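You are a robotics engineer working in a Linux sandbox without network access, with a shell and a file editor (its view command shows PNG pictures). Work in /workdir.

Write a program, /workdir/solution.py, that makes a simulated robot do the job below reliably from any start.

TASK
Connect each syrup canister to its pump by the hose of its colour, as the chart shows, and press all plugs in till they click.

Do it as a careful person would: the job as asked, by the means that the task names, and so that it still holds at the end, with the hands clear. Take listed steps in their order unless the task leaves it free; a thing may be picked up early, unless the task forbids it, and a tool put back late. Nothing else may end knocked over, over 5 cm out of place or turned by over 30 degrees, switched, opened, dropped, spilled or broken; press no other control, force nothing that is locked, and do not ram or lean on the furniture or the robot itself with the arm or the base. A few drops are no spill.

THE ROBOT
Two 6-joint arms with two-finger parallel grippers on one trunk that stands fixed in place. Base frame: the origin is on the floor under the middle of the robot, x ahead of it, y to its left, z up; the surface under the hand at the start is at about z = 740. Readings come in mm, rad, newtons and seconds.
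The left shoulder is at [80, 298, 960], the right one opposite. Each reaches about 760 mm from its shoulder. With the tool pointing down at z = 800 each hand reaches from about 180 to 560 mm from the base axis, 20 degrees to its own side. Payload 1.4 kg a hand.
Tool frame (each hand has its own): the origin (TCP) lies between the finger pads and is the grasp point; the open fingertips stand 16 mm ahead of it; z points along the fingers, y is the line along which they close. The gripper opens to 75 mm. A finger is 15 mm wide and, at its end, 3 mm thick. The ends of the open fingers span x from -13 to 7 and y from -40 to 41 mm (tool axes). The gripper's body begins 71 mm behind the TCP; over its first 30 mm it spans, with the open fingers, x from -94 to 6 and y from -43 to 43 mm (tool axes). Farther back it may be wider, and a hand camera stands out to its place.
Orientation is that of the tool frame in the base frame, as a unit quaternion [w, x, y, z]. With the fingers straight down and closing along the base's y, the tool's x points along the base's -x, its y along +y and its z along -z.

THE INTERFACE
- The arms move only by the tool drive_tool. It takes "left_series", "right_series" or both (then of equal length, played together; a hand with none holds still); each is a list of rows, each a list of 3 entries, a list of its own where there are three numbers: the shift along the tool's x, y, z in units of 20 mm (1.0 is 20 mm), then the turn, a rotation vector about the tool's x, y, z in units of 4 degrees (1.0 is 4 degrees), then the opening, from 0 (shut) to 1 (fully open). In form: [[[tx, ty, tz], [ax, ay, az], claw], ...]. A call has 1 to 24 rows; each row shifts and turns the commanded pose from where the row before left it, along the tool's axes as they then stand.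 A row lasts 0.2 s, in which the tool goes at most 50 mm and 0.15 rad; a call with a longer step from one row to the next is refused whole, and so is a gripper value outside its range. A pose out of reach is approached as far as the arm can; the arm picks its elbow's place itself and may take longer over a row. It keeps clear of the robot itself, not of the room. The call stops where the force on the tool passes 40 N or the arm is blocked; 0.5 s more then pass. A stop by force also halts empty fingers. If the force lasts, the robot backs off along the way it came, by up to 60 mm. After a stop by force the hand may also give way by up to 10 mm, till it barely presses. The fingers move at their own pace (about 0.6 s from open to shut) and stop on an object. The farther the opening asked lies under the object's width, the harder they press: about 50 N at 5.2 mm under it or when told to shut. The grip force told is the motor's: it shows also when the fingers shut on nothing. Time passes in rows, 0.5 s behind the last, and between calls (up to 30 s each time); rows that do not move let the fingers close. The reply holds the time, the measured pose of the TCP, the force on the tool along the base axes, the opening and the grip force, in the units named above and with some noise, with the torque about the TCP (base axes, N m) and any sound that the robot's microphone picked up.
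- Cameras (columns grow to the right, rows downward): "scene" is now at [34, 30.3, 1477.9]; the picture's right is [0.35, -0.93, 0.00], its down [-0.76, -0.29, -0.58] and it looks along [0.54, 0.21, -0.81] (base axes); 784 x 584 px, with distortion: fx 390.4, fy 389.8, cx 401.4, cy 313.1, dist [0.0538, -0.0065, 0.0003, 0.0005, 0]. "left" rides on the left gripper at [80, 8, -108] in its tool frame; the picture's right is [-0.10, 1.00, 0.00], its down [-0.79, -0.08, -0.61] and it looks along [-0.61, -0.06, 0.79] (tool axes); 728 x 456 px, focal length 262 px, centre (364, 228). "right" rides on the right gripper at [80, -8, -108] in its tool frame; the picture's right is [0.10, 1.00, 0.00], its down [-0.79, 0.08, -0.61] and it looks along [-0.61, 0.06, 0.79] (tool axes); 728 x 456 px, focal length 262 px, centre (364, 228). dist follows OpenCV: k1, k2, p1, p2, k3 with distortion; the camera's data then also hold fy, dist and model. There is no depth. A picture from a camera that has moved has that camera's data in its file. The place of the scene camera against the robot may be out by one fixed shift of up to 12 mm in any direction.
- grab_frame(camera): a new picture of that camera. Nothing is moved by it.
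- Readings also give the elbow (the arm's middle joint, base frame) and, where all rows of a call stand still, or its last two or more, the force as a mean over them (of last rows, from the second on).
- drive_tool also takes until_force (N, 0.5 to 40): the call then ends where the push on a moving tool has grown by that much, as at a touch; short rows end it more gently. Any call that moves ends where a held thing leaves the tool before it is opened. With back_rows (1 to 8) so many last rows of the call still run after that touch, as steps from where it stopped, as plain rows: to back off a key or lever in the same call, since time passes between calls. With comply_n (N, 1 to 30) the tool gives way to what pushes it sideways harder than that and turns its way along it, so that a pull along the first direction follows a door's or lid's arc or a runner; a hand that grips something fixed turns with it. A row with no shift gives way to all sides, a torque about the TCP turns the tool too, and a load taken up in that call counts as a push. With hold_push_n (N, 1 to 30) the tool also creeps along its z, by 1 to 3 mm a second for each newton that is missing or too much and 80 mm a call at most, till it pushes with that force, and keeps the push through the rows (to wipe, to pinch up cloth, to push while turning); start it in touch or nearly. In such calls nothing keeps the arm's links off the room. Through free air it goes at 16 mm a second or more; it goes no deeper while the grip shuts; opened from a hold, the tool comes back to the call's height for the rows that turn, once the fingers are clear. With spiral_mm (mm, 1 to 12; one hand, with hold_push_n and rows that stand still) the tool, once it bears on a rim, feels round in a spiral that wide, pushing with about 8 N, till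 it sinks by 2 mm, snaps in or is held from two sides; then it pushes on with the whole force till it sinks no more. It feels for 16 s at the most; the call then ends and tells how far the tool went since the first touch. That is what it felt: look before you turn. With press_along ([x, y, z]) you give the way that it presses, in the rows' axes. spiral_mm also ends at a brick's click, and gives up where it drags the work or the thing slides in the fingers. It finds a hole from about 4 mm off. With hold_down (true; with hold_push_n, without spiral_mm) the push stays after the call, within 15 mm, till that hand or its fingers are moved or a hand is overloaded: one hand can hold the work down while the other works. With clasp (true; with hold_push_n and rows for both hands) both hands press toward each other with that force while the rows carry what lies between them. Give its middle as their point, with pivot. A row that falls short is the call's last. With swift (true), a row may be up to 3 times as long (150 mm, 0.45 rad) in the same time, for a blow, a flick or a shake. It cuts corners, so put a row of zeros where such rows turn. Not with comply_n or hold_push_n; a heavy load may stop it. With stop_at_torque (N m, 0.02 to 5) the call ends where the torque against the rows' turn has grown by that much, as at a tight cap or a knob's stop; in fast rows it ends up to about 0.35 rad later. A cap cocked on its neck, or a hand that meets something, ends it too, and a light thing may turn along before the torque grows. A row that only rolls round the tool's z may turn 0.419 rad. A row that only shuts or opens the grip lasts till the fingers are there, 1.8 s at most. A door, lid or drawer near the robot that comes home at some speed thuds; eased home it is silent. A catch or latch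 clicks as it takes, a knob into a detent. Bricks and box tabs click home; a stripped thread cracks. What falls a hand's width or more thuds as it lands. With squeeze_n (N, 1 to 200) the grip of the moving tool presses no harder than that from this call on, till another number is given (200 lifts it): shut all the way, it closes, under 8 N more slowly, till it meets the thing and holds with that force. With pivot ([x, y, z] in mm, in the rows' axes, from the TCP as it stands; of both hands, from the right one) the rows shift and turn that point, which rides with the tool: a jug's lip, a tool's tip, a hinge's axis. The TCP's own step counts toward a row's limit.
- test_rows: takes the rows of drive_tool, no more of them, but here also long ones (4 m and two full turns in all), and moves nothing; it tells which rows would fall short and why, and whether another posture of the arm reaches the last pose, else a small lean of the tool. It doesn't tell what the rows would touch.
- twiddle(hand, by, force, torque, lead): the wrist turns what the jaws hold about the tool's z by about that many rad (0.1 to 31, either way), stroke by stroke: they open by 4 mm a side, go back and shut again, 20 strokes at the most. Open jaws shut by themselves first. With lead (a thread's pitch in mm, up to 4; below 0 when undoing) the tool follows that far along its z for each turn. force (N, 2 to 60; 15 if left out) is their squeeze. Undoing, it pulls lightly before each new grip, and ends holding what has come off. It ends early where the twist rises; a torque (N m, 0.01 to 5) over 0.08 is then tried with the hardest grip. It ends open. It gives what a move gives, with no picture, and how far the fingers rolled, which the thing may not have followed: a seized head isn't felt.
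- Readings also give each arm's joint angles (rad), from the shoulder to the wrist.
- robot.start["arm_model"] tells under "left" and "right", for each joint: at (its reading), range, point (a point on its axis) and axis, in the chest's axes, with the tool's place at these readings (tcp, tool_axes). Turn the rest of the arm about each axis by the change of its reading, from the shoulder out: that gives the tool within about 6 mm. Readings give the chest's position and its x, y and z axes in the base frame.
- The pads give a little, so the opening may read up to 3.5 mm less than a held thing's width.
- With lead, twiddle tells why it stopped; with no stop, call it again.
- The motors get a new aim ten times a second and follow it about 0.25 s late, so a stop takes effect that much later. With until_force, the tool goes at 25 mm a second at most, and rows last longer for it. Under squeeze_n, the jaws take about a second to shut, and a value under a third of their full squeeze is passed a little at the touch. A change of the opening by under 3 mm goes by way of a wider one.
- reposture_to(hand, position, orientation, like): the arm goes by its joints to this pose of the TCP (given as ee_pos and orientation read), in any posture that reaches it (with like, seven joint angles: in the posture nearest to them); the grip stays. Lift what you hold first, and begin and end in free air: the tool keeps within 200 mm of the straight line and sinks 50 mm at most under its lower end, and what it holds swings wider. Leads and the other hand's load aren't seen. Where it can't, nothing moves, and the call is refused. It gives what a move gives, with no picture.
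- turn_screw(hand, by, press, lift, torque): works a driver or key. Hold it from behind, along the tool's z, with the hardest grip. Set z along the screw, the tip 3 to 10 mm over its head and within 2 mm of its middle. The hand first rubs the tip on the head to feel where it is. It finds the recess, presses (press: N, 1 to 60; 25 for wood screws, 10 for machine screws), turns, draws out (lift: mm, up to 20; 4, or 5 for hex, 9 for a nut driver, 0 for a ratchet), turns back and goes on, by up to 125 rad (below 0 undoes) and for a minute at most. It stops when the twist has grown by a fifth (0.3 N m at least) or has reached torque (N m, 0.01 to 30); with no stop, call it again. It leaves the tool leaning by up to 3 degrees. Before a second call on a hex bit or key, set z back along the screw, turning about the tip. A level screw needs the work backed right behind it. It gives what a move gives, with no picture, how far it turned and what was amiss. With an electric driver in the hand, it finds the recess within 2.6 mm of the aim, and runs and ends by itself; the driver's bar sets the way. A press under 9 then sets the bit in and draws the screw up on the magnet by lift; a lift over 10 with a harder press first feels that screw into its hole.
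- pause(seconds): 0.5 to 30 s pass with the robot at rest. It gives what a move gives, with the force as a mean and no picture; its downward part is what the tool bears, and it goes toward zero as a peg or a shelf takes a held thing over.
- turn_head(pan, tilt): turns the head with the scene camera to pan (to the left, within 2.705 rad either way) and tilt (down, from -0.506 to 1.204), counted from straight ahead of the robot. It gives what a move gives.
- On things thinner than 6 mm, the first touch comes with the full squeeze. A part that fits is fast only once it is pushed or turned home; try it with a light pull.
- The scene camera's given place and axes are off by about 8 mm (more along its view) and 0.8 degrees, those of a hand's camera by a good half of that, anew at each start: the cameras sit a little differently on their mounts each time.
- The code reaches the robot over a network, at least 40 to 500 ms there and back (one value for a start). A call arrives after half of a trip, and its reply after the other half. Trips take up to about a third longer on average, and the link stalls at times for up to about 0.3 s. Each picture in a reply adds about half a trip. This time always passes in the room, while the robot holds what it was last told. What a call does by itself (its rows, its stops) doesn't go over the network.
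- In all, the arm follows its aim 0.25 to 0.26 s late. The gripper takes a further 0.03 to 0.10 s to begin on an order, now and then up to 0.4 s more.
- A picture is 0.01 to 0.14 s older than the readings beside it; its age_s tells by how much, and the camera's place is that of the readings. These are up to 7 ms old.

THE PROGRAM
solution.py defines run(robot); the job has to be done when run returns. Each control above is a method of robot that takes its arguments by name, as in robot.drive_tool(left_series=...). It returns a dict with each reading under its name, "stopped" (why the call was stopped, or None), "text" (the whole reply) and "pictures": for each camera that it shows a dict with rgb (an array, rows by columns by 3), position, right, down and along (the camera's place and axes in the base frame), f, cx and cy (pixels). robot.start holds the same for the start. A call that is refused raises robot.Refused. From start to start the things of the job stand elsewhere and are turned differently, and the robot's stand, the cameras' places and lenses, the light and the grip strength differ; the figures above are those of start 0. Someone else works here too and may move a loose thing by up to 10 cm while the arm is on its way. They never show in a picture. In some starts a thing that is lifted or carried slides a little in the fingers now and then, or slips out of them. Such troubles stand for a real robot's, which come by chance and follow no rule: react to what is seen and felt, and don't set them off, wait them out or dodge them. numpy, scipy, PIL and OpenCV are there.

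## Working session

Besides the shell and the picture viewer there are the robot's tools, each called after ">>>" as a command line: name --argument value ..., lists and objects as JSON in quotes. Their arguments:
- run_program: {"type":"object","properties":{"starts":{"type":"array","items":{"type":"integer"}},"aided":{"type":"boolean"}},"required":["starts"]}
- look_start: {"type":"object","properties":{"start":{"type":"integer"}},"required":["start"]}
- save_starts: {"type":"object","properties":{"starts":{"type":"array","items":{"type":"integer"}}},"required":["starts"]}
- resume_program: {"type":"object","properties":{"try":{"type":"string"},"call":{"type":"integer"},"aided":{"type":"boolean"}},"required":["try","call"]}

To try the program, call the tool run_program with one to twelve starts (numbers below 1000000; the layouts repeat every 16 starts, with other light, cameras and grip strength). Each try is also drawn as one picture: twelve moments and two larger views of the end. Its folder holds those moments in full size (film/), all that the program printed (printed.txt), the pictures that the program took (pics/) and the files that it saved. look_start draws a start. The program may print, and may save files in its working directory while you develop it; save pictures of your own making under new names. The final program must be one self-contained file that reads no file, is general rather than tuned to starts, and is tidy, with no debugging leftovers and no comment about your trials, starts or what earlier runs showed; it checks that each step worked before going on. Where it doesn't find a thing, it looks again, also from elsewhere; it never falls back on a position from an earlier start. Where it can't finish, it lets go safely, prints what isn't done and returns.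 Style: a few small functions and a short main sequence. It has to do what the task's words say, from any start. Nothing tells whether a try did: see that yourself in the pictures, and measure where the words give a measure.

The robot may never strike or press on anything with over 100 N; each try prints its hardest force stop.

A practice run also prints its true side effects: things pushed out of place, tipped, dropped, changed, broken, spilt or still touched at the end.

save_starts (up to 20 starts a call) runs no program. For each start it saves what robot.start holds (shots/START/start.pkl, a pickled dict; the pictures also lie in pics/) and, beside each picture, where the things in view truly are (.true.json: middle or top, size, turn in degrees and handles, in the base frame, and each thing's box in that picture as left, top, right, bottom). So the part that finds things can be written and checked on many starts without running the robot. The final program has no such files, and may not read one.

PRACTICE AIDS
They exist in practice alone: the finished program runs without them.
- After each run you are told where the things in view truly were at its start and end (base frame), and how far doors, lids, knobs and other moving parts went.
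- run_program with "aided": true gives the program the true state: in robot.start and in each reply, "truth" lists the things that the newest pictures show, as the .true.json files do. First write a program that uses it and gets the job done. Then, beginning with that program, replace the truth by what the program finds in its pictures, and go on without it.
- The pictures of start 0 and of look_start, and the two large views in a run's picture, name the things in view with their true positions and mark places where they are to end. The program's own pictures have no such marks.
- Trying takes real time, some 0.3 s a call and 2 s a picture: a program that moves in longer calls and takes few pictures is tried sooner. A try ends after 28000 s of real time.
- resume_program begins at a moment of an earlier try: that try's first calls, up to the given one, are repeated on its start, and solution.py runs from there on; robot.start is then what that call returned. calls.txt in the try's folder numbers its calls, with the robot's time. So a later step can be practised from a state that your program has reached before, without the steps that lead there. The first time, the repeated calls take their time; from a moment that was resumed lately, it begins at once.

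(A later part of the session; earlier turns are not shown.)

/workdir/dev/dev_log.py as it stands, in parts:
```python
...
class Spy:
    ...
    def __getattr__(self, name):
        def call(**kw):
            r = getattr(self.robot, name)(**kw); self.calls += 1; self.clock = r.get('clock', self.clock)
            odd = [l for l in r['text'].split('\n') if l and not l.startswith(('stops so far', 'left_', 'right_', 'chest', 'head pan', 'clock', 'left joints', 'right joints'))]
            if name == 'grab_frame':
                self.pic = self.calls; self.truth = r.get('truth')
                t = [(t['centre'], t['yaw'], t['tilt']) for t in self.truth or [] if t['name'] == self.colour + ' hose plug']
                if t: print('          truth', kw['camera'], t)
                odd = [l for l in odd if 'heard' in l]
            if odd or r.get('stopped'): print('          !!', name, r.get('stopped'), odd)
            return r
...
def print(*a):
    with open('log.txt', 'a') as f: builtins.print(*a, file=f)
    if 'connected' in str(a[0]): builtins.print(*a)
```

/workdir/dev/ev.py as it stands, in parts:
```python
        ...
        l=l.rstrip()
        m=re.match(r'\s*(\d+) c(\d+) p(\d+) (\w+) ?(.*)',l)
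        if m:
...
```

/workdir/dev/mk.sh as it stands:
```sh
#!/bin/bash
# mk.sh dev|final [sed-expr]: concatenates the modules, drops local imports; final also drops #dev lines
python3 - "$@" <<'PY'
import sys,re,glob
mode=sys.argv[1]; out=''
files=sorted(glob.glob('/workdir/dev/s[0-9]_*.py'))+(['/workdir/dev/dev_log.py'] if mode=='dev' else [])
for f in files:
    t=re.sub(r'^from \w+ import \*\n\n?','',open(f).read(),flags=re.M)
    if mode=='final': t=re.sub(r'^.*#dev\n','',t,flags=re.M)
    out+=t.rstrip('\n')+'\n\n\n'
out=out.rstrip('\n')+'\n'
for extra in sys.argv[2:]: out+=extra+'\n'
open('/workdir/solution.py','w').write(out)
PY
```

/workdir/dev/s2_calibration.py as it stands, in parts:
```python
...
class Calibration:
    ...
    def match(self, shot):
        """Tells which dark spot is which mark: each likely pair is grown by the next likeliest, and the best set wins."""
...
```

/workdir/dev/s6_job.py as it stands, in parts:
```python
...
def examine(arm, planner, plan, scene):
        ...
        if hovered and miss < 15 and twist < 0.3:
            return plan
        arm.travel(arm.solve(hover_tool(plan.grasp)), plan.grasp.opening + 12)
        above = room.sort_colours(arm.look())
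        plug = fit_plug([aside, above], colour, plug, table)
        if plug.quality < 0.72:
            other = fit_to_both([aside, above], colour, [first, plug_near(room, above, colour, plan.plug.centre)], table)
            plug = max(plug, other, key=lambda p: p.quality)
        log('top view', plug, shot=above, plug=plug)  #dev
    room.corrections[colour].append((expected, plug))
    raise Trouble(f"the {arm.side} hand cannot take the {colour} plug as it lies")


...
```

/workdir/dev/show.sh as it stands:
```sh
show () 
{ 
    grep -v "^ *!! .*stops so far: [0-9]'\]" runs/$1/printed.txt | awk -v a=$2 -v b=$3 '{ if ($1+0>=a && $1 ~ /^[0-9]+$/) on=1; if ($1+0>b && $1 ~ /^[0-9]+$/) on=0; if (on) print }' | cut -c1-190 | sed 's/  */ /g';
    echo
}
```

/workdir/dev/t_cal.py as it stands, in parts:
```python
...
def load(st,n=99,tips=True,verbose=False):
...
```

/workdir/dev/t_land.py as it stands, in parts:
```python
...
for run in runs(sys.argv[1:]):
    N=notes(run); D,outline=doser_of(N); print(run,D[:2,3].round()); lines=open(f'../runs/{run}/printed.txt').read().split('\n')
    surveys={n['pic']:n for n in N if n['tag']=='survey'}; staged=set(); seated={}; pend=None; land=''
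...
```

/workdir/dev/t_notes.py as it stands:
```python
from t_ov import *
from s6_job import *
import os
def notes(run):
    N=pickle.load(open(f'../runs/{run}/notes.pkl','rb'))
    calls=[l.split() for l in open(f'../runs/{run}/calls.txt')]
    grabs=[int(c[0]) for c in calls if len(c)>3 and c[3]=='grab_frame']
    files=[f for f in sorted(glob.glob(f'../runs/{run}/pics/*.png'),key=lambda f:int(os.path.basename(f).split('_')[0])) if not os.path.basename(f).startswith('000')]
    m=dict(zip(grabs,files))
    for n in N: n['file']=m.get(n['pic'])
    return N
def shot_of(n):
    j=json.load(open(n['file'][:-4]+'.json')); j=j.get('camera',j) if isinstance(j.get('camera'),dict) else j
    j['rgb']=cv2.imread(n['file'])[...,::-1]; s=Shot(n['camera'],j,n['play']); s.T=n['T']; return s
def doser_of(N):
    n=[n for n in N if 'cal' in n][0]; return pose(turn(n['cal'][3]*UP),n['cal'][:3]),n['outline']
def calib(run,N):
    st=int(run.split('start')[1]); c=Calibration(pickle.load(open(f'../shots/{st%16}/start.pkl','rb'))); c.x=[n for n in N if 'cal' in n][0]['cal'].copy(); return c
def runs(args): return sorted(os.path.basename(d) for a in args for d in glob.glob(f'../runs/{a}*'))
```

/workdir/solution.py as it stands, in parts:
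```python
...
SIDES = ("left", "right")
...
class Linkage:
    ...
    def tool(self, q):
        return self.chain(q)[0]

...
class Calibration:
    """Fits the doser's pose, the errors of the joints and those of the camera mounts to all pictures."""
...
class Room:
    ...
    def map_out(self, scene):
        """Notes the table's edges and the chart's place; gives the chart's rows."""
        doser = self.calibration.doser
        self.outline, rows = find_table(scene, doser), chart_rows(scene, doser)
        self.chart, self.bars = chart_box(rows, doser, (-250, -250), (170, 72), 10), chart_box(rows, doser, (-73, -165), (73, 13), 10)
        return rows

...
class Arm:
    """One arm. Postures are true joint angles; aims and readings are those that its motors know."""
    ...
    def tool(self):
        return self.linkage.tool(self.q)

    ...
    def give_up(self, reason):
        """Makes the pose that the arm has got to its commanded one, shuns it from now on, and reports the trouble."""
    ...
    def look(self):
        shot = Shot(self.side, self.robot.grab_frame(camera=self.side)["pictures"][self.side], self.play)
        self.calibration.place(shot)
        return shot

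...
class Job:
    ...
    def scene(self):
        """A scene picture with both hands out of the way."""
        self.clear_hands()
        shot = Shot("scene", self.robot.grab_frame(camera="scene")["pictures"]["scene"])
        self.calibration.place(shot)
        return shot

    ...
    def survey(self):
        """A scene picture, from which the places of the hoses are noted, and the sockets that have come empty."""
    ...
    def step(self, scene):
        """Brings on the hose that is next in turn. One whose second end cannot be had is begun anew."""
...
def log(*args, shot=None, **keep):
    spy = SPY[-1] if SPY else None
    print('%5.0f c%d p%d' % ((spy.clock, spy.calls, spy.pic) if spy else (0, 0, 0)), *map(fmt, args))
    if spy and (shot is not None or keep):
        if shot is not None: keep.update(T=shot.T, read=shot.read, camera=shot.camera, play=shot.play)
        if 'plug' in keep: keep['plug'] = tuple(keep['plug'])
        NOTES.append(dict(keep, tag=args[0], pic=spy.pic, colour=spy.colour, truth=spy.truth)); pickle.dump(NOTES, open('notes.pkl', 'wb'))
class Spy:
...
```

```bash
cd /workdir/dev; cat > t_tilt.py <<'E'
from t_notes import *
import re
# tilt at the hover against how the plug lay
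for run in runs(sys.argv[1:]):
    try: N=notes(run)
    except Exception as e: continue
    txt=open(f'../runs/{run}/printed.txt').read().split('\n')
    clock={}
    for l in txt:
        m=re.match(r'\s*(\d+) c(\d+) p(\d+) ',l)
        if m: clock.setdefault(int(m[3]),int(m[1]))
    top=None
    for n in N:
        if n['tag']=='top view': top=n
        if n['tag']=='hover' and top and top['truth'] and n['truth']:
            P=n['tool']@n['held']
            near=lambda m,p:min([t for t in m['truth'] if t['name']==n['colour']+' hose plug'],key=lambda t:np.linalg.norm(np.array(t['centre'])-p),default=None)
            a,b=near(top,top['plug'][0]),near(n,P[:3,3])
            if not a or not b or np.linalg.norm(np.array(b['centre'])-P[:3,3])>50 or np.linalg.norm(np.array(a['centre'])-top['plug'][0])>50: continue
            shut=[l for l in txt if ' p%d shut'%top['pic'] in l]
            dip=-np.degrees(np.arcsin(top['plug'][1][2]))
            print(run,clock.get(n['pic']),n['colour'][:3],n['camera'][0],'tilt',b['tilt'],'true dip',90-a['tilt'],'fit dip %.0f'%dip,'err %.0f'%(dip-90+a['tilt']),re.sub(' +',' ',shut[-1].split('shut')[1]) if shut else '')
E
python3 t_tilt.py 014 015 016 017 018 019 > /tmp/tilt.txt; wc -l /tmp/tilt.txt; awk '$6>=7' /tmp/tilt.txt; echo; awk '$6<7 && ($14>5 || $14<-5)' /tmp/tilt.txt
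```

```text
211 /tmp/tilt.txt
014_start10 234 red l tilt 15 true dip 54 fit dip 55 err 1  12.2 [1.05 1.52 0.9 ]
014_start12 441 red l tilt 9 true dip 44 fit dip 47 err 3  12.5 [ 0.73 -0.39 -1.41]
014_start5 881 blu l tilt 13 true dip 21 fit dip 27 err 6  11.7 [ 1.06 -0.9 -0.11]
014_start7 287 blu l tilt 11 true dip 53 fit dip 63 err 10  12.9 [ 2.42 0.38 -0.09]
014_start7 540 red l tilt 9 true dip 44 fit dip 34 err -10  11.9 [ 1.88 0.58 -1.56]
014_start7 817 ora l tilt 13 true dip 34 fit dip 36 err 2  12.5 [ 1.18 0.65 -0.55]
014_start8 271 blu r tilt 20 true dip 57 fit dip 41 err -16  11.7 [1.03 2.3 2.19]
016_start13 612 gre r tilt 10 true dip -9 fit dip -3 err 6  12.2 [ 0.67 -0.51 0.25]
016_start13 951 gre r tilt 7 true dip 17 fit dip 14 err -3  12.1 [ 1.03 -0.07 -1.52]
016_start4 832 ora l tilt 11 true dip 40 fit dip 38 err -2  12.2 [3.07 0.34 2.21]
016_start6 534 yel l tilt 11 true dip 36 fit dip 35 err -1  12.3 [ 1.48 -1.17 2.41]
016_start6 1044 gre r tilt 22 true dip 3 fit dip 7 err 4  12.2 [ 1.53 2.32 -0.14]
016_start6 1181 gre r tilt 59 true dip 52 fit dip 51 err -1  12.0 [0.2 2.7 2.74]
016_start9 530 ora l tilt 13 true dip 42 fit dip 45 err 3  12.4 [ 2.2 -1.58 -0.9 ]
019_start0 276 yel l tilt 11 true dip 51 fit dip 39 err -12  11.8 [-0.76 -1.69 0.51]
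019_start0 491 ora l tilt 29 true dip 57 fit dip 31 err -26  12.3 [-0.64 -1.04 -1.91]
019_start0 695 red l tilt 8 true dip 50 fit dip 48 err -2  11.8 [ 0.11 -0.83 -0.95]
019_start0 1013 ora l tilt 17 true dip 0 fit dip 3 err 3  12.0 [ 0.16 -0.02 -0.96]
019_start0 1069 ora l tilt 16 true dip 0 fit dip 2 err 2  12.2 [ 0.46 0.49 -0.3 ]
019_start0 1185 ora l tilt 15 true dip 24 fit dip 25 err 1  12.3 [-0.73 3.02 -3.52]
019_start1 369 blu l tilt 7 true dip 0 fit dip 5 err 5  11.8 [ 0.16 0.19 -0.22]
019_start1 580 ora l tilt 11 true dip 47 fit dip 35 err -12  12.2 [-0.83 0.26 -2.15]
019_start15 202 red l tilt 8 true dip 51 fit dip 59 err 8  12.5 [-0.46 -0.13 -1.64]
019_start15 574 blu l tilt 7 true dip 51 fit dip 58 err 7  12.6 [0.2 0.18 0.19]
019_start2 1147 red r tilt 15 true dip 0 fit dip 1 err 1  11.9 [-0.27 0.69 0.53]
019_start2 1305 red r tilt 14 true dip 0 fit dip 1 err 1  11.9 [-0.47 0.55 1.25]
019_start2 1472 red l tilt 36 true dip -12 fit dip -2 err 10  11.9 [ 2.88 -2.96 1.24]
019_start2 1553 red l tilt 27 true dip -13 fit dip -3 err 10  11.8 [-1.26 -0.71 -0.45]
019_start2 1625 red l tilt 27 true dip -13 fit dip -4 err 9  12.4 [-1.63 -0.72 1.92]
019_start2 1685 red l tilt 14 true dip 0 fit dip 3 err 3  12.0 [-0.04 -3.22 0.95]
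019_start2 1824 red l tilt 24 true dip 0 fit dip 1 err 1  11.7 [ 0.47 -0.25 -0.36]

014_start12 254 yel l tilt 6 true dip 56 fit dip 62 err 6  12.4 [1.39 1.39 0.85]
016_start11 278 yel l tilt 6 true dip 55 fit dip 61 err 6  12.3 [1.23 0.6 0.36]
```

```bash
cd /workdir; awk '$2>=780' /tmp/tilt.txt | sort -k2 -n
```

```text
016_start11 784 gre r tilt 5 true dip 0 fit dip 0 err 0  11.4 [0.69 0.45 0.02]
016_start13 789 ora r tilt 3 true dip 63 fit dip 61 err -2  12.3 [ 0.16 -0.94 -1.35]
019_start6 802 red l tilt 6 true dip 42 fit dip 37 err -5  12.1 [ 0.34 -0.22 0.26]
016_start6 804 red l tilt 4 true dip 0 fit dip 2 err 2  12.0 [-0.1 0.5 -1.45]
016_start14 811 blu l tilt 3 true dip 0 fit dip -0 err -0  12.0 [-1.11 1.97 1.99]
014_start7 817 ora l tilt 13 true dip 34 fit dip 36 err 2  12.5 [ 1.18 0.65 -0.55]
019_start0 821 red l tilt 5 true dip 33 fit dip 33 err 0  12.1 [ 0.15 1.62 -1.62]
016_start4 832 ora l tilt 11 true dip 40 fit dip 38 err -2  12.2 [3.07 0.34 2.21]
019_start1 843 yel l tilt 1 true dip 0 fit dip -0 err -0  11.7 [ 0.44 0.1 -0.57]
016_start6 846 red l tilt 4 true dip 43 fit dip 38 err -5  12.1 [ 2. -0.15 -0.59]
014_start10 850 ora l tilt 4 true dip 58 fit dip 62 err 4  11.9 [ 0.18 -0.1 -0.32]
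016_start13 854 red l tilt 1 true dip 0 fit dip -0 err -0  11.9 [-2.01 1.15 1.37]
019_start6 863 blu r tilt 3 true dip 0 fit dip 2 err 2  12.0 [ 0.62 0.32 -0.4 ]
019_start0 867 blu l tilt 4 true dip 0 fit dip -0 err -0  11.3 [-0.55 -3.39 4.83]
016_start14 870 blu r tilt 2 true dip 57 fit dip 55 err -2  12.8 [ 0.97 -0.14 -1.6 ]
019_start15 875 gre l tilt 1 true dip 0 fit dip 1 err 1  12.3 [ 1.17 -0.6 1.69]
014_start5 881 blu l tilt 13 true dip 21 fit dip 27 err 6  11.7 [ 1.06 -0.9 -0.11]
016_start13 890 red l tilt 2 true dip 49 fit dip 46 err -3  12.1 [-0.9 -1.1 -1.99]
014_start10 892 yel l tilt 6 true dip 41 fit dip 44 err 3  11.9 [ 3.07 -2.11 3.38]
019_start1 893 yel l tilt 3 true dip 51 fit dip 47 err -4  12.7 [ 0.54 -0.38 -1.17]
019_start6 906 blu r tilt 4 true dip 51 fit dip 54 err 3  12.0 [-0.39 0.5 -1.84]
019_start0 908 blu l tilt 2 true dip 52 fit dip 54 err 2  12.8 [-1.68 -0.23 -4.08]
016_start14 920 yel l tilt 3 true dip 0 fit dip 2 err 2  12.0 [-1.15 0.73 0.1 ]
019_start15 922 gre l tilt 2 true dip 41 fit dip 41 err -0  11.9 [ 1.14 -0.52 -0.07]
016_start6 944 gre r tilt 3 true dip 58 fit dip 56 err -2  12.7 [ 1.45 -0.79 -1.75]
016_start13 951 gre r tilt 7 true dip 17 fit dip 14 err -3  12.1 [ 1.03 -0.07 -1.52]
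016_start14 963 yel l tilt 2 true dip 52 fit dip 49 err -3  12.0 [1.81 0.98 0.26]
016_start11 990 gre l tilt 1 true dip 0 fit dip 2 err 2  12.1 [-0.11 -1.2 -1.1 ]
019_start2 1001 red r tilt 3 true dip 33 fit dip 32 err -1  11.9 [-0.4 -0.16 -1.52]
016_start4 1005 yel l tilt 2 true dip 0 fit dip 2 err 2  11.2 [ 0.37 -0.45 1.43]
019_start0 1013 ora l tilt 17 true dip 0 fit dip 3 err 3  12.0 [ 0.16 -0.02 -0.96]
016_start11 1040 gre l tilt 2 true dip 58 fit dip 58 err 0  11.9 [ 4.08 0.02 -0.16]
016_start4 1044 yel l tilt 2 true dip 55 fit dip 57 err 2  11.9 [ 0.37 -0.19 -1.96]
016_start6 1044 gre r tilt 22 true dip 3 fit dip 7 err 4  12.2 [ 1.53 2.32 -0.14]
016_start9 1054 blu l tilt 4 true dip 0 fit dip -1 err -1  11.8 [-2.02 2.52 1.79]
019_start0 1069 ora l tilt 16 true dip 0 fit dip 2 err 2  12.2 [ 0.46 0.49 -0.3 ]
016_start9 1093 blu r tilt 1 true dip 42 fit dip 42 err 0  12.6 [ 0.68 0.38 -1.17]
016_start13 1113 blu r tilt 6 true dip 0 fit dip 1 err 1  11.8 [-2.07 -1.79 1.68]
019_start2 1147 red r tilt 15 true dip 0 fit dip 1 err 1  11.9 [-0.27 0.69 0.53]
016_start13 1149 blu l tilt 1 true dip 51 fit dip 48 err -3  11.9 [ 1.63 -1.13 -0.19]
016_start6 1181 gre r tilt 59 true dip 52 fit dip 51 err -1  12.0 [0.2 2.7 2.74]
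019_start0 1185 ora l tilt 15 true dip 24 fit dip 25 err 1  12.3 [-0.73 3.02 -3.52]
019_start2 1305 red r tilt 14 true dip 0 fit dip 1 err 1  11.9 [-0.47 0.55 1.25]
019_start2 1472 red l tilt 36 true dip -12 fit dip -2 err 10  11.9 [ 2.88 -2.96 1.24]
019_start2 1553 red l tilt 27 true dip -13 fit dip -3 err 10  11.8 [-1.26 -0.71 -0.45]
019_start2 1625 red l tilt 27 true dip -13 fit dip -4 err 9  12.4 [-1.63 -0.72 1.92]
019_start2 1685 red l tilt 14 true dip 0 fit dip 3 err 3  12.0 [-0.04 -3.22 0.95]
019_start2 1824 red l tilt 24 true dip 0 fit dip 1 err 1  11.7 [ 0.47 -0.25 -0.36]
019_start2 1988 red l tilt 5 true dip 43 fit dip 44 err 1  11.7 [-1.57 0.34 -3.03]
```

```bash
cd /workdir/dev; cat > resume1.py <<'E'
def rebuilt(robot, run, st, seated):
    start = pickle.load(open(f'/workdir/shots/{st}/start.pkl', 'rb'))
    N = pickle.load(open(f'/workdir/runs/{run}/notes.pkl', 'rb'))
    spy = Spy(robot); now = robot.start
    spy.start = dict(start, **{k: v for k, v in now.items() if k not in ('pictures', 'arm_model')})
    job = Job(spy)
    job.calibration.linkage.update(Calibration(start).linkage); job.calibration.mount = Calibration(start).mount
    n = [n for n in N if 'cal' in n][0]
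    job.calibration.x = n['cal'].copy(); job.calibration.prior = n['cal'].copy(); job.calibration.spread = job.calibration.spread / 30
    job.calibration.covariance = np.diag(job.calibration.spread ** 2)
    job.room.outline = n['outline']; job.room.seated = dict(seated)
    job.wanted = dict(yellow=(2, 6), orange=(0, 7), green=(4, 8), red=(1, 9), blue=(5, 10), purple=(3, 11))
    for arm in job.arms.values():
        try: arm.give_up('sync')
        except Trouble: pass
        arm.claw = min(75, round(arm.opening))
    job.room.shunned = {s: [] for s in SIDES}
    return job

def run(robot):
    job = rebuilt(robot, '019_start0', 0, {4: 'green', 8: 'green', 2: 'yellow', 6: 'yellow', 3: 'purple', 11: 'purple', 1: 'red', 9: 'red', 5: 'blue', 10: 'blue'})
    job.room.map_out(job.scene())
    arm = job.arms['left']
    send = Arm.send
    def spied(self, aims):
        for k in range(0, len(aims) - 1, 6 if self.claw == 0 else 24):
            send(self, aims[k:k + (7 if self.claw == 0 else 25)])
            if self.claw == 0:
                self.look(); log('tool', self.tool[:3, 3], 'tool z', self.tool[:3, 2], 'y', self.tool[:3, 1], self.opening, self.reply['left_grip_force'], self.reply['left_ft_force'])
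    Arm.send = spied
    def stop(*a): raise SystemExit
    Job.insert = stop
    try: job.step(job.survey())
    except SystemExit: pass
E
./mk.sh dev; cat resume1.py >> ../solution.py
```

```text
(no output)
```

>>> resume_program --try "019_start0" --call 517 --aided true

```text
start 0: the program ran to its end; ended at 1018 s after 31 calls; force stops 0; side effects: orange hose b is still touched; orange hose is still touched; picture: runs/020_start0/film.png
truly, at the start (base frame, mm): yellow hose middle [405.0, 582.0, 743.0]; yellow hose plug middle [261.0, 550.0, 746.0], turned -93.0 degrees; yellow hose plug middle [546.0, 537.0, 746.0], turned -93.0 degrees; orange hose middle [529.0, -92.0, 745.0]; orange hose plug middle [384.0, -68.0, 747.0], turned -83.0 degrees; orange hose plug middle [666.0, -37.0, 746.0], turned -83.0 degrees; green hose middle [416.0, -13.0, 743.0]; green hose plug middle [269.0, 8.0, 746.0], turned -83.0 degrees; green hose plug middle [552.0, 44.0, 746.0], turned -83.0 degrees; red hose middle [393.0, 648.0, 743.0]; red hose plug middle [254.0, 599.0, 746.0], turned -86.0 degrees; red hose plug middle [538.0, 619.0, 746.0], turned -86.0 degrees; blue hose middle [400.0, 432.0, 743.0]; blue hose plug middle [273.0, 356.0, 746.0], turned -74.0 degrees; purple hose middle [441.0, -100.0, 743.0]; purple hose plug middle [294.0, -82.0, 746.0], turned -82.0 degrees
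truly, at the end (base frame, mm): yellow hose middle [483.0, 311.0, 887.0]; yellow hose plug middle [405.0, 248.0, 808.0], turned -53.0 degrees; yellow hose plug middle [495.0, 360.0, 873.0], turned -160.0 degrees; orange hose middle [377.0, 260.0, 833.0]; orange hose plug middle [320.0, 143.0, 751.0], turned 113.0 degrees; orange hose plug middle [398.0, 358.0, 848.0], turned -71.0 degrees; green hose middle [490.0, 187.0, 877.0]; green hose plug middle [405.0, 136.0, 808.0], turned -51.0 degrees; green hose plug middle [495.0, 248.0, 873.0], turned 36.0 degrees; red hose middle [475.0, 246.0, 892.0]; red hose plug middle [405.0, 304.0, 808.0], turned -98.0 degrees; red hose plug middle [496.0, 192.0, 873.0], turned 103.0 degrees; blue hose middle [476.0, 139.0, 880.0]; blue hose plug middle [405.0, 80.0, 808.0], turned -57.0 degrees; blue hose plug middle [495.0, 136.0, 873.0], turned -113.0 degrees; purple hose middle [486.0, 139.0, 886.0]
```

```bash
cd /workdir; grep -v candidate runs/020_start0/log.txt | cut -c1-230
```

```text
  980 c4 p4 survey {4: 'green', 8: 'green', 2: 'yellow', 6: 'yellow', 3: 'purple', 11: 'purple', 1: 'red', 9: 'red', 5: 'blue', 10: 'blue'} set()
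  980 c4 p4 CHOSEN orange 0 Plan(direct left a55 cost 0.5 g 0.4 open 22 roll 0 s 0.0 goal [406. 354.] dir -1)
          truth left [([557.0, -123.0, 749.0], -127.0, 98), ([273.0, -79.0, 747.0], -57.0, 90)]
  992 c7 p7 side view Plug([269.4 -81.9 742.3] yaw -149 dip 1 q 0.86) Plug([269.1 -81.8 742.4] yaw -149 dip 1 q 0.86)
  992 c7 p7 revised Plan(direct left a55 cost 0.3 g 0.3 open 22 roll 0 s 0.0 goal [406. 354.] dir -1)
          truth left [([557.0, -123.0, 749.0], -127.0, 98), ([273.0, -79.0, 747.0], -57.0, 90)]
  997 c9 p9 top view Plug([268.  -81.6 742.8] yaw -149 dip 2 q 0.85)
  997 c9 p9 revised Plan(direct left a55 cost 0.2 g 0.2 open 22 roll 0 s 0.0 goal [406. 354.] dir -1)
 1001 c13 p9 down [-0.44  0.16 -1.08]
          truth left [([557.0, -123.0, 749.0], -127.0, 98), ([272.0, -80.0, 750.0], -63.0, 106)]
 1002 c15 p15 tool [276.32 -76.38 754.67] tool z [-0.46 -0.27 -0.84] y [-0.51  0.86  0.  ] 11.7 49.6 [-0.3, 0.0, 2.1]
 1002 c15 p15 shut 11.7 [-0.64 -0.   -1.12]
          truth left [([555.0, -125.0, 749.0], -130.0, 97), ([271.0, -78.0, 790.0], -63.0, 106)]
 1003 c17 p17 tool [275.42 -74.83 795.45] tool z [-0.47 -0.27 -0.84] y [-0.51  0.86  0.01] 11.7 50.2 [0.4, 0.3, -1.1]
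 1003 c17 p17 landing -1 [-146.  -59.  225.] 23.8
          truth left [([434.0, -167.0, 752.0], -125.0, 60), ([260.0, -77.0, 933.0], -90.0, 93)]
 1006 c19 p19 tool [267.99 -78.23 941.01] tool z [-0.34 -0.2  -0.92] y [ 0.01  0.98 -0.21] 11.7 50.1 [5.1, -5.1, 1.3]
          truth left [([276.0, -87.0, 786.0], -167.0, 33), ([253.0, -18.0, 1016.0], -117.0, 69)]
 1008 c21 p21 tool [ 257.61  -22.82 1027.26] tool z [-0.06 -0.22 -0.97] y [ 0.57  0.8  -0.22] 11.7 49.8 [0.5, -0.9, 0.1]
          truth left [([234.0, 108.0, 770.0], 153.0, 39), ([257.0, 152.0, 1017.0], -148.0, 76)]
 1010 c23 p23 tool [ 259.05  139.06 1027.39] tool z [ 0.12  0.1  -0.99] y [0.9  0.41 0.15] 11.7 50.1 [1.3, -2.9, 1.1]
          truth left [([198.0, 276.0, 756.0], 138.0, 45), ([261.0, 312.0, 1015.0], -179.0, 99)]
 1012 c25 p25 tool [ 262.3   294.65 1021.37] tool z [ 0.15  0.45 -0.88] y [0.98 0.05 0.19] 11.7 49.7 [0.6, 0.1, -0.6]
          truth left [([202.0, 262.0, 747.0], -135.0, 88), ([284.0, 320.0, 935.0], -134.0, 78)]
 1014 c27 p27 tool [289.34 306.47 945.14] tool z [ 0.15  0.22 -0.96] y [0.75 0.61 0.25] 11.6 50.1 [1.2, -1.3, -0.2]
          truth left [([200.0, 257.0, 750.0], -24.0, 103), ([337.0, 337.0, 878.0], -90.0, 45)]
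 1016 c29 p29 tool [337.55 329.16 890.1 ] tool z [ 0.51  0.03 -0.86] y [0.28 0.94 0.2 ] 11.6 49.9 [1.1, -0.7, 0.0]
          truth left [([320.0, 143.0, 751.0], 114.0, 65), ([398.0, 358.0, 848.0], -71.0, 19)]
 1018 c31 p31 tool [392.95 352.75 858.54] tool z [ 0.82 -0.01 -0.58] y [0.02 1.   0.01] 11.6 50.2 [0.7, -0.6, 1.9]
```

```bash
cd /workdir; ls runs/020_start0/pics | head -40; python3 - <<'E'
import cv2,glob,numpy as np
fs=sorted(glob.glob('/workdir/runs/020_start0/pics/*left.png'))
print(fs)
ims=[cv2.imread(f) for f in fs]
sel=[ims[i] for i in (1,2,3,4,-1)] 
out=[cv2.resize(im[110:330,254:474],None,fx=2.2,fy=2.2,interpolation=cv2.INTER_CUBIC) for im in sel]
out.append(out[0]*0)
out[0]=cv2.resize(sel[0][:,136:592],(484,484))
cv2.imwrite('/tmp/m.png',np.vstack([np.hstack(out[:3]),np.hstack(out[3:])]))
E
source dev/show.sh; show 019_start0 1013 1024; show 019_start0 1069 1125 | cut -c1-100; show 019_start2 1472 1485;  show 019_start2 1553 1577; show 019_start2 1625 1637
```

```text
570_scene.json
570_scene.png
573_scene.json
573_scene.png
574_scene.json
574_scene.png
577_left.json
577_left.png
579_left.json
579_left.png
585_left.json
585_left.png
587_left.json
587_left.png
589_left.json
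589_left.png
591_left.json
591_left.png
593_left.json
593_left.png
595_left.json
595_left.png
597_left.json
597_left.png
599_left.json
599_left.png
601_left.json
601_left.png
['/workdir/runs/020_start0/pics/577_left.png', '/workdir/runs/020_start0/pics/579_left.png', '/workdir/runs/020_start0/pics/585_left.png', '/workdir/runs/020_start0/pics/587_left.png', '/workdir/runs/020_start0/pics/589_left.png', '/workdir/runs/020_start0/pics/591_left.png', '/workdir/runs/020_start0/pics/593_left.png', '/workdir/runs/020_start0/pics/595_left.png', '/workdir/runs/020_start0/pics/597_left.png', '/workdir/runs/020_start0/pics/599_left.png', '/workdir/runs/020_start0/pics/601_left.png']
 1013 c533 p533 hover [0] [-0.03 -0.06 -0.07] 1.75
 1015 c535 p533 probe [1.5 0. ] [ 0.79 -0.47 -5.82]
 1017 c536 p533 press 5 [10.54 0.21 2.38] [1.8, 0.1, 5.0] False
 1018 c537 p533 press 9 [12.52 -0.71 6.74] [-9.9, 0.6, 20.0] False
 1019 c538 p533 press 9 [14.47 -0.63 8.46] [-12.4, -1.0, 20.8] False
 1020 c539 p533 press 11 [14.67 -0.56 8.96] [-13.6, -0.8, 19.8] False
 1021 c540 p533 press 13 [16.15 -0.31 9.1 ] [-13.1, 0.6, 20.8] False
the plug does not click
 1024 c543 p533 pull 0 21.026327388279356 11.9 [0.6, -0.3, -3.0]

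 1069 c565 p565 hover [14 0] [ 0.05 -0.21 -0.27] 0.0
 1072 c567 p565 probe [1.5 0. ] [ 3.34 -1.29 -7.8 ]
 1074 c568 p565 press 5 [ 7.15 -0.91 0.32] [0.1, 0.8, 2.7] False
 1077 c570 p565 probe [-1.5 0.55] [-1.51 -0.37 -6.65]
 1079 c571 p565 press 5 [ 2.32 -0.35 -0.29] [-4.4, -1.1, 12.4] False
 1082 c573 p565 probe [-3.5 0.76] [-4.89 1.07 -6.93]
 1084 c574 p565 press 5 [ 1.19 -0.48 -0.35] [-4.7, -1.4, 10.0] False
 1087 c576 p565 probe [-4.5 1.54] [-5.07 -0.02 -7.16]
 1089 c577 p565 press 5 [-1.81 -1.16 -0.42] [-4.4, -0.7, 11.6] False
 1092 c579 p565 probe [-2.81 4.04] [-3.35 3.52 -7.05]
 1094 c580 p565 press 5 [ 1.58 2.23 -0.1 ] [-6.5, 1.3, 9.9] False
 1097 c582 p565 probe [1.5 2.4] [ 0.96 2.17 -7.16]
 1099 c583 p565 press 5 [ 7.32 -0.39 0.43] [-0.5, 0.2, 8.5] False
 1102 c585 p565 probe [1.5 2.94] [ 0.55 3.36 -7.21]
 1104 c586 p565 press 5 [ 9.48 -1.79 2.39] [2.5, -0.3, 3.2] False
 1106 c587 p565 press 9 [ 9.74 -2.33 6.31] [-6.8, -1.3, 15.0] False
 1106 c588 p565 press 9 [11.07 -1.47 6.35] [-10.1, -0.7, 19.0] False
 1107 c589 p565 press 11 [11.57 -1.09 6.54] [-10.0, 1.2, 19.8] False
 1108 c590 p565 press 13 [12.4 -0.99 7.46] [-10.8, 0.4, 22.2] False
 1109 c591 p565 press 16 [12.63 -0.92 7.4 ] [-12.2, 1.7, 19.3] False
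 1110 c592 p565 press 19 [13.35 -0.42 7.85] [-13.8, 3.0, 20.4] False
 1118 c600 p565 regrip [4.87 0.18 6.76] 12.2
 1120 c601 p565 press 9 [ 6.05 -0.16 9.68] [-6.4, -1.2, 12.8] False
 1120 c602 p565 press 11 [ 6.04 0.4 10.37] [-7.7, 0.2, 18.8] False
 1121 c603 p565 press 13 [ 5.99 0.54 10.53] [-8.4, 1.3, 16.6] False
 1122 c604 p565 press 16 [ 5.59 -0.29 10.92] [-9.9, 2.1, 17.5] False
 1123 c605 p565 press 19 [ 5.54 -0.41 12.25] [-9.4, 2.0, 16.6] False
 !! drive_tool None ['heard: snap']
 1124 c606 p565 press 22 [ 5.78 0.01 13.57] [-12.8, 4.5, 21.3] True
 1125 c607 p565 SEATED orange 0
 truth scene [([296.0, 132.0, 750.0], 99.0, 66), ([405.0, 360.0, 808.0], -84.0, 2)]

 1472 c680 p680 hover [1] [ 0.37 -0.04 1.01] 0.0
 1475 c682 p680 probe [1.5 0. ] [ 2.88 1.65 -9.53]
 1477 c683 p680 press 5 [-0.73 -1.79 8.09] [-3.9, 0.2, 9.0] False
 1478 c684 p680 press 9 [1.77 0.3 9.81] [-3.2, 1.9, 11.9] False
 1479 c685 p680 press 11 [ 2.24 0.03 10.09] [-4.7, 1.2, 13.8] False
 1480 c686 p680 press 13 [ 3.55 -0.27 10.52] [-4.9, -1.2, 11.2] False
 1481 c687 p680 press 16 [ 4.06 -0.19 11.01] [-3.2, -0.4, 12.6] False
the plug does not click
 1485 c690 p680 pull 0 21.858499314143614 11.8 [0.7, -1.9, -1.6]

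 1553 c717 p717 hover [1] [0.39 0.06 1.15] -1.0
 1557 c719 p717 probe [1.5 0. ] [ 1.25 0.68 -7.58]
 1559 c720 p717 press 5 [6.38 2.14 0.71] [-6.1, 0.6, 12.3] False
 1562 c722 p717 probe [-1.43 -1.28] [-0.36 -2.73 -7.74]
 1565 c723 p717 press 5 [ 2.09 -0.4 1.26] [-2.8, 0.7, 8.0] False
 1568 c725 p717 probe [-3.5 -1.04] [-3.92 -1. -8.72]
 1571 c726 p717 press 5 [ 1.31 -0.22 2.32] [-2.0, 0.2, 9.5] False
 1572 c727 p717 press 9 [5.24 2.25 5.67] [-0.5, -0.6, 12.6] False
 1573 c728 p717 press 9 [ 8.74 3.63 10.81] [-1.7, 2.4, 10.1] False
the plug does not click
 1577 c731 p717 pull 0 19.369674922055538 11.3 [0.2, -0.1, -4.9]

 1625 c755 p755 hover [1] [0.36 0.16 0.88] 2.0
 1628 c757 p755 probe [1.5 0. ] [ 1.7 -0.11 -7.6 ]
 1631 c758 p755 press 5 [4.5 1.68 3.04] [-5.3, 1.3, 12.8] False
 1632 c759 p755 press 9 [7.86 3.89 4.55] [-4.6, 1.9, 18.1] False
 1633 c760 p755 press 9 [12.98 3.81 8.08] [-0.2, 0.4, 10.7] False
the plug does not click
 1637 c763 p755 pull 0 18.176070680037583 11.8 [0.4, 0.0, -2.2]
```

View /tmp/m.png

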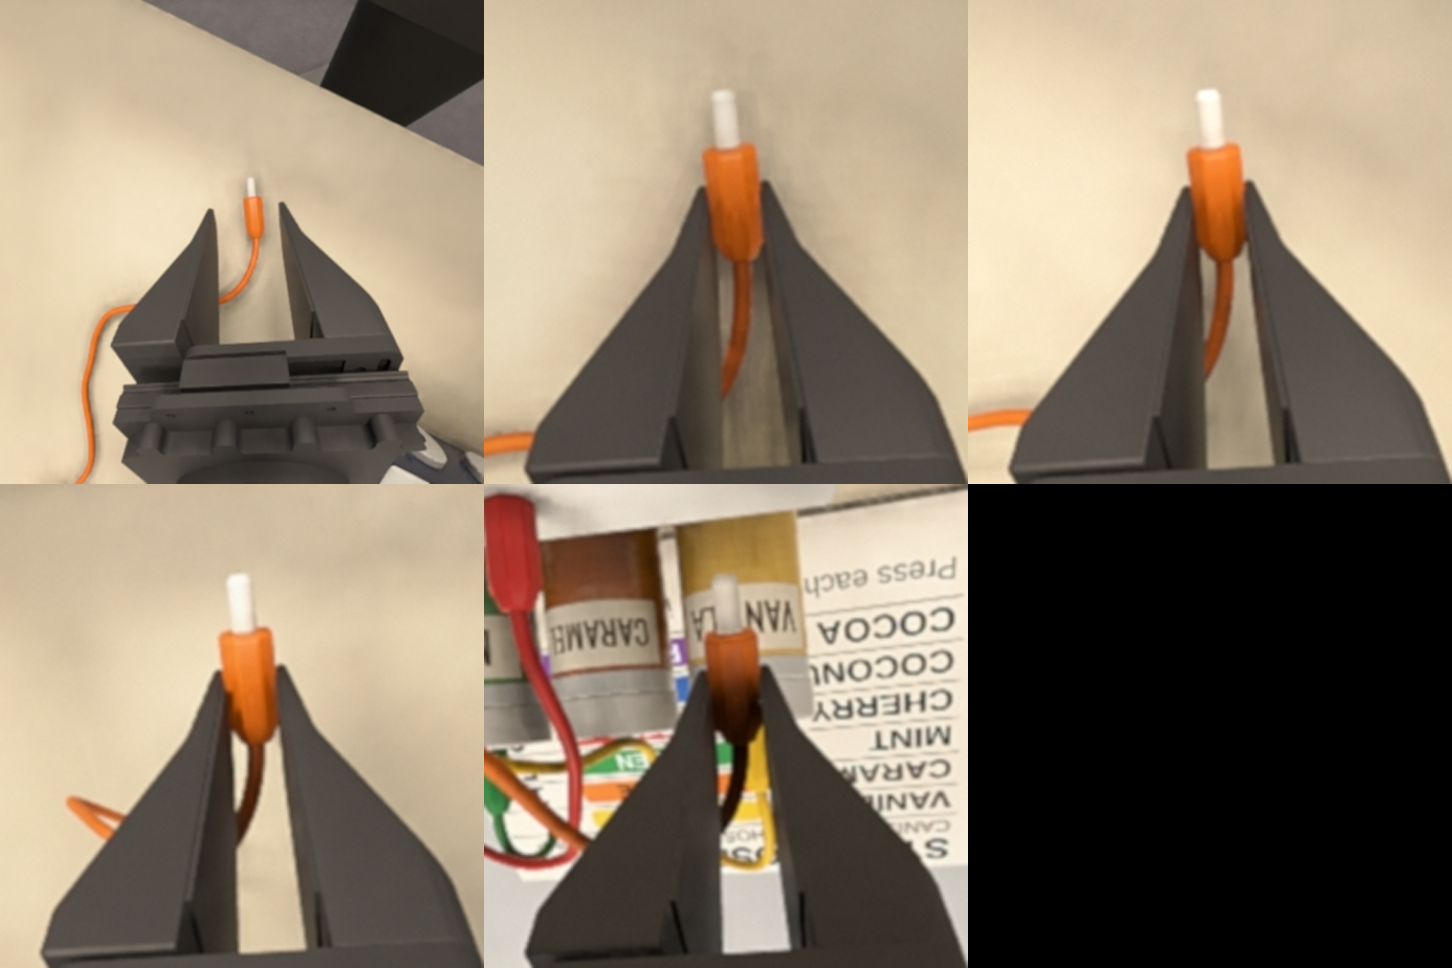

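```bash
cd /workdir; source dev/show.sh; f(){ show $1 $2 $3 | grep "press\|regrip\|hover\|probe" | awk '{ $1="";$2="";$3=""; print }' | sed 's/False//; s/\[ /[/g' | awk '/probe/{printf "\n"} {printf "%s |",$0} END{print "\n"}' | cut -c1-330; }; f 019_start2 730 850; f 019_start2 1147 1265; f 019_start2 1305 1425;  f 019_start2 1824 1930; f 019_start2 1988 2060
```

```text
   hover [9] [-0.33 -0.68 -0.24] -6.75 |
   probe [1.5 0. ] [3.66 -0.24 -14.37] |   press 5 [7.97 1.29 -6.08] [-4.6, 2.4, 9.1]  |
   probe [-1.5 -0.77] [0.02 -0.82 -13.25] |   press 5 [1.94 0.8 0.79] [-2.4, 1.7, 8.5]  |
   probe [-3. -1.76] [-1.07 -1.07 -12.97] |   press 5 [1.73 -0.11 -0.18] [-1.9, 1.0, 5.1]  |
   probe [-4.5 -1.49] [-3.67 -1.51 -12.71] |   press 5 [1.08 1.41 -0.43] [1.5, -0.8, 5.3]  |
   probe [-4.5 -2.84] [-3.38 -2.56 -12.91] |   press 5 [1.37 1.8 0.04] [-3.8, 1.6, 8.9]  |
   probe [-4.5 -3.5] [-3.71 -2.02 -12.93] |   press 5 [1.58 0.52 0.38] [-0.4, -0.4, 3.4]  |
   probe [-5. -3.5] [-3.4 -2.8 -13.18] |   press 5 [1.06 -0.93 -6.13] [-2.7, 1.2, 9.2]  |
   probe [-5.5 -2.74] [-3.75 -2.91 -12.92] |   press 5 [0.47 -2.12 -6.29] [-1.8, -0.1, 8.1]  |
   probe [2. -1.97] [2.89 -2.65 -13.38] |   press 5 [8.04 0.31 -6.14] [-2.5, 1.3, 9.4]  |
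   probe [-5.5 -1.96] [-3.93 -2.45 -13.22] |   press 5 [1.19 1.76 -0.24] [-2.1, 0.7, 6.2]  |
   probe [-5.5 -3. ] [-4.89 -1.75 -13.03] |   press 5 [1.16 1.21 -0.27] [1.1, -0.4, 6.7]  |
   probe [-5.5 -3. ] [-4.64 -3.2 -13.44] |   press 5 [1.33 1.05 0.03] [-2.2, 0.9, 7.0]  |
   probe [-5.5 -3. ] [-4.55 -2.2 -13.21] |   press 5 [1.22 1.05 -0.18] [-0.2, 0.1, 6.4]  |
   probe [2. -4.] [2.31 -3.54 -12.05] |   press 5 [7.86 -2. -6.21] [-4.8, 2.2, 10.3]  |
   probe [-5.5 -2.4] [-3.96 -2.62 -13.02] |   press 5 [1.57 -0.02 -0.2 ] [-2.5, 1.5, 6.5]  |
   probe [-5.5 -2.39] [-4.17 -2.27 -12.92] |   press 5 [1.52 0.13 -0.31] [0.5, 0.6, 7.2]  |

   hover [1] [0.31 0.12 0.77] 0.0 |
   probe [1.5 0. ] [1.15 -1.26 -13.25] |   press 5 [2.18 -4.03 -9.3 ] [-0.6, 2.8, 9.6]  |
   probe [1.09 2.42] [1.96 2.22 -13.65] |   press 5 [2.1 -0.45 -8.83] [-2.5, -3.3, 7.6]  |
   probe [-1.27 2.69] [-0.03 4.19 -10.11] |   press 5 [0.23 1.69 -9.22] [-1.0, 1.1, 8.5]  |
   probe [-2.21 0.67] [0.23 1.62 -11.04] |   press 5 [0.44 0.3 -9.01] [-1.4, -7.3, 8.3]  |
   probe [2.43 1.4 ] [1.72 0.9 -11.62] |   press 5 [2.59 -2.36 -8.88] [-2.0, -4.6, 8.4]  |
   probe [3.57 3.11] [3.2 2.16 -10.48] |   press 5 [4.93 -0.42 -8.42] [-1.6, -4.5, 7.4]  |
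   probe [-3.18 2. ] [-0.48 3.19 -10.14] |   press 5 [-1.37 0.87 -9.33] [0.5, 0.0, 7.3]  |
   probe [2.44 3.88] [3.24 2.88 -15.73] |   press 5 [4.74 -0.45 -8.71] [-0.2, 0.4, 9.2]  |
   probe [-4. 1.] [-2.25 1.11 -10.85] |   press 5 [-2.33 -0.58 -9.34] [-0.9, 1.2, 7.7]  |
   probe [1.69 4.65] [1.84 2.89 -11.67] |   press 5 [1.28 1.44 -8.63] [-1.7, -4.5, 7.9]  |
   probe [4.03 5.28] [4.21 3.6 -11.11] |   press 5 [4.9 1.28 -9.31] [1.3, 5.9, 6.6]  |
   probe [-1.71 0. ] [0.09 -1.38 -15.59] |   press 5 [1. -1.59 -8.68] [-1.1, -1.1, 9.0]  |
   probe [-6.91 3.15] [-4.19 2.75 -14.86] |   press 5 [-4.74 1.76 -8.41] [-1.4, -1.2, 9.9]  |
   probe [6.43 1.69] [5.7 -0.61 -13.37] |   press 5 [8.48 -2.72 -7.56] [-3.7, -7.7, 7.1]  |
   probe [-4.05 0. ] [-2.33 -1.33 -13.53] |   press 5 [-2.26 -1.16 -8.9 ] [-1.0, -1.9, 7.9]  |
   probe [1.6 5.39] [2.12 2.73 -15.78] |   press 5 [1.7 2.03 -8.18] [-4.3, -8.3, 8.4]  |

   hover [1] [0.28 0.22 0.97] 7.25 |
   probe [1.5 0. ] [2.15 -1.15 -11.54] |   press 5 [1.77 -1.25 1.12] [-1.8, 0.3, 7.5]  |
   probe [0.34 1.25] [0.97 0.86 -11.08] |   press 5 [0.25 -0.55 1.47] [-2.9, -7.8, 7.3]  |
   probe [3.49 2.38] [2.69 2.58 -7.77] |   press 5 [3.12 -0.6 1.28] [-1.4, -2.6, 6.6]  |
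   probe [1.22 4.34] [0.96 3.7 -8.22] |   press 5 [1.25 2.25 1.12] [-1.1, -0.4, 7.6]  |
   probe [-1.93 2.7 ] [-0.45 4.49 -9.19] |   press 5 [-0.92 1.5 0.84] [1.7, 4.7, 7.1]  |
   probe [4.43 2.6 ] [3.94 2.45 -10.24] |   press 5 [6.18 -0.55 1.5 ] [0.2, 2.1, 7.1]  |
   probe [-4.28 1.52] [-2.76 2.73 -10.06] |   press 5 [-4.08 0.67 1.4 ] [-1.9, -4.6, 6.1]  |
   probe [3.87 3.52] [3.37 3.49 -9.06] |   press 5 [4.83 0.45 1.08] [-0.3, 4.5, 7.0]  |
   probe [-2.83 0.45] [-1.6 2.48 -8.15] |   press 5 [-2.45 -0.9 0.85] [-0.6, 0.0, 6.9]  |
   probe [3.45 4.79] [2.38 5.16 -7.48] |   press 5 [3.26 2.87 0.92] [-1.0, 2.5, 7.9]  |
   probe [-0.11 -1.64] [0.37 0.81 -8.18] |   press 5 [1.37 -1.71 1.36] [-3.1, -6.9, 6.9]  |
   probe [3.57 -2.71] [2.56 -2.33 -9.36] |   press 5 [4.29 -5.87 1.26] [-0.8, 0.2, 7.8]  |
   probe [-2.3 -1.29] [-1.58 -0.06 -9.75] |   press 5 [0.03 -1.57 0.99] [-0.9, 2.4, 8.7]  |
   probe [5.78 3.55] [4.26 3.22 -8.38] |   press 5 [8.13 -0.14 2.18] [-0.2, -1.2, 5.8]  |
   probe [2.9 -0.36] [2.14 2.19 -6.5 ] |   press 5 [3.4 -2.29 1.1 ] [-3.7, -7.7, 6.6]  |
   probe [5.36 5.21] [3.54 4.24 -9.03] |   press 5 [6.32 2.34 1.38] [-1.2, -1.0, 6.6]  |

   hover [9] [-0.07 -0.7 -0.06] 6.0 |
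   probe [1.5 0. ] [1.66 -3.7 -8.23] |   press 5 [4.53 -0.1 0.93] [-4.0, 1.5, 6.7]  |
   probe [-0.82 0.06] [0.2 -3.11 -7.55] |   press 5 [1.96 -0.65 1.3 ] [-4.9, 3.7, 8.0]  |
   probe [-2.89 0.95] [-2.43 -2.09 -6.94] |   press 5 [-0.55 0.4 1.04] [-0.7, 0.4, 8.6]  |
   probe [-0.36 2.51] [-0.7 -0.89 -8.03] |   press 5 [2.26 3.57 1.37] [-2.2, 1.8, 7.7]  |
   probe [-3.51 -1.93] [-3. -4.24 -8.97] |   press 5 [-1.68 -0.37 1.27] [-4.1, 1.0, 9.4]  |
   probe [-0.11 -0.61] [-0.35 -2.7 -7.7 ] |   press 5 [2.15 0.71 1.23] [-1.5, 0.5, 8.8]  |
   probe [-1.2 -4.23] [-1.19 -5.65 -7.93] |   press 5 [1.02 -1.8 1.22] [-3.2, 1.6, 7.5]  |
   probe [4.29 -1.45] [3.25 -3.34 -7.3 ] |   press 5 [5.93 -0.62 1.24] [-1.2, 0.7, 8.5]  |
   probe [-5.86 -0.28] [-5.45 -3.04 -8.77] |   press 5 [-8.92 -2. 11.16] [-0.5, 0.5, 6.0]  |   press 9 [-7.58 -2.09 10.72] [1.6, -1.5, 10.0]  |   press 11 [-7.79 -1.01 10.75] [-5.6, 1.7, 12.8]  |   press 13 [-7.53 -1.42 10.65] [-5.6, 1.2, 13.3]  |   press 16 [-7.38 -1.81 10.96] [-7.2, 0.8, 15.2]  |   press 19 [-6.7 -2.17 10.92] 

   hover [9] [0.13 -0.77 -0.01] 5.75 |
   probe [1.5 0. ] [0.11 -7.33 -7.45] |   press 5 [3.59 -0.6 0.87] [-1.7, 0.9, 6.6]  |
   probe [-0.76 0.36] [-1.02 -6.04 -7.51] |   press 5 [0.93 0.08 0.73] [-1.2, 0.1, 9.4]  |
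   probe [-2.52 0.32] [-3.19 -6.12 -8.3 ] |   press 5 [-0.61 0.1 0.9 ] [-2.4, 1.9, 8.9]  |
   probe [1.75 1.76] [-0.7 -4.31 -6.55] |   press 5 [3.23 2.62 1.08] [-2.8, 1.1, 8.6]  |
   probe [-0.59 -2.92] [-1.02 -7.18 -9.09] |   press 5 [0.51 -1.62 1.21] [-3.3, 2.1, 8.2]  |
   probe [4.7 -0.94] [2.38 -5.88 -6.98] |   press 5 [7.13 -1.83 1.51] [-4.5, 3.6, 7.2]  |
   probe [-4.98 0.15] [-4.67 -6.09 -8.66] |   press 5 [-3.86 0.49 0.78] [-4.3, 1.7, 9.3]  |
   probe [4.04 0.86] [1.55 -4.49 -6.38] |   press 5 [7.72 1.59 5.96] [-3.2, 2.6, 4.0]  |   press 9 [8.21 2.56 8.05] [-2.4, 0.6, 8.4]  |   press 11 [8.59 2.11 8.94] [-4.2, -0.7, 13.1]  |   press 13 [8.81 2.02 8.83] [-5.4, -0.7, 13.9]  |   press 16 [9.35 1.57 8.74] [-9.2, -0.7, 15.5]  |   press 19 [9.82 1.42 9.08] [-9.9, -1.8, 19.
```

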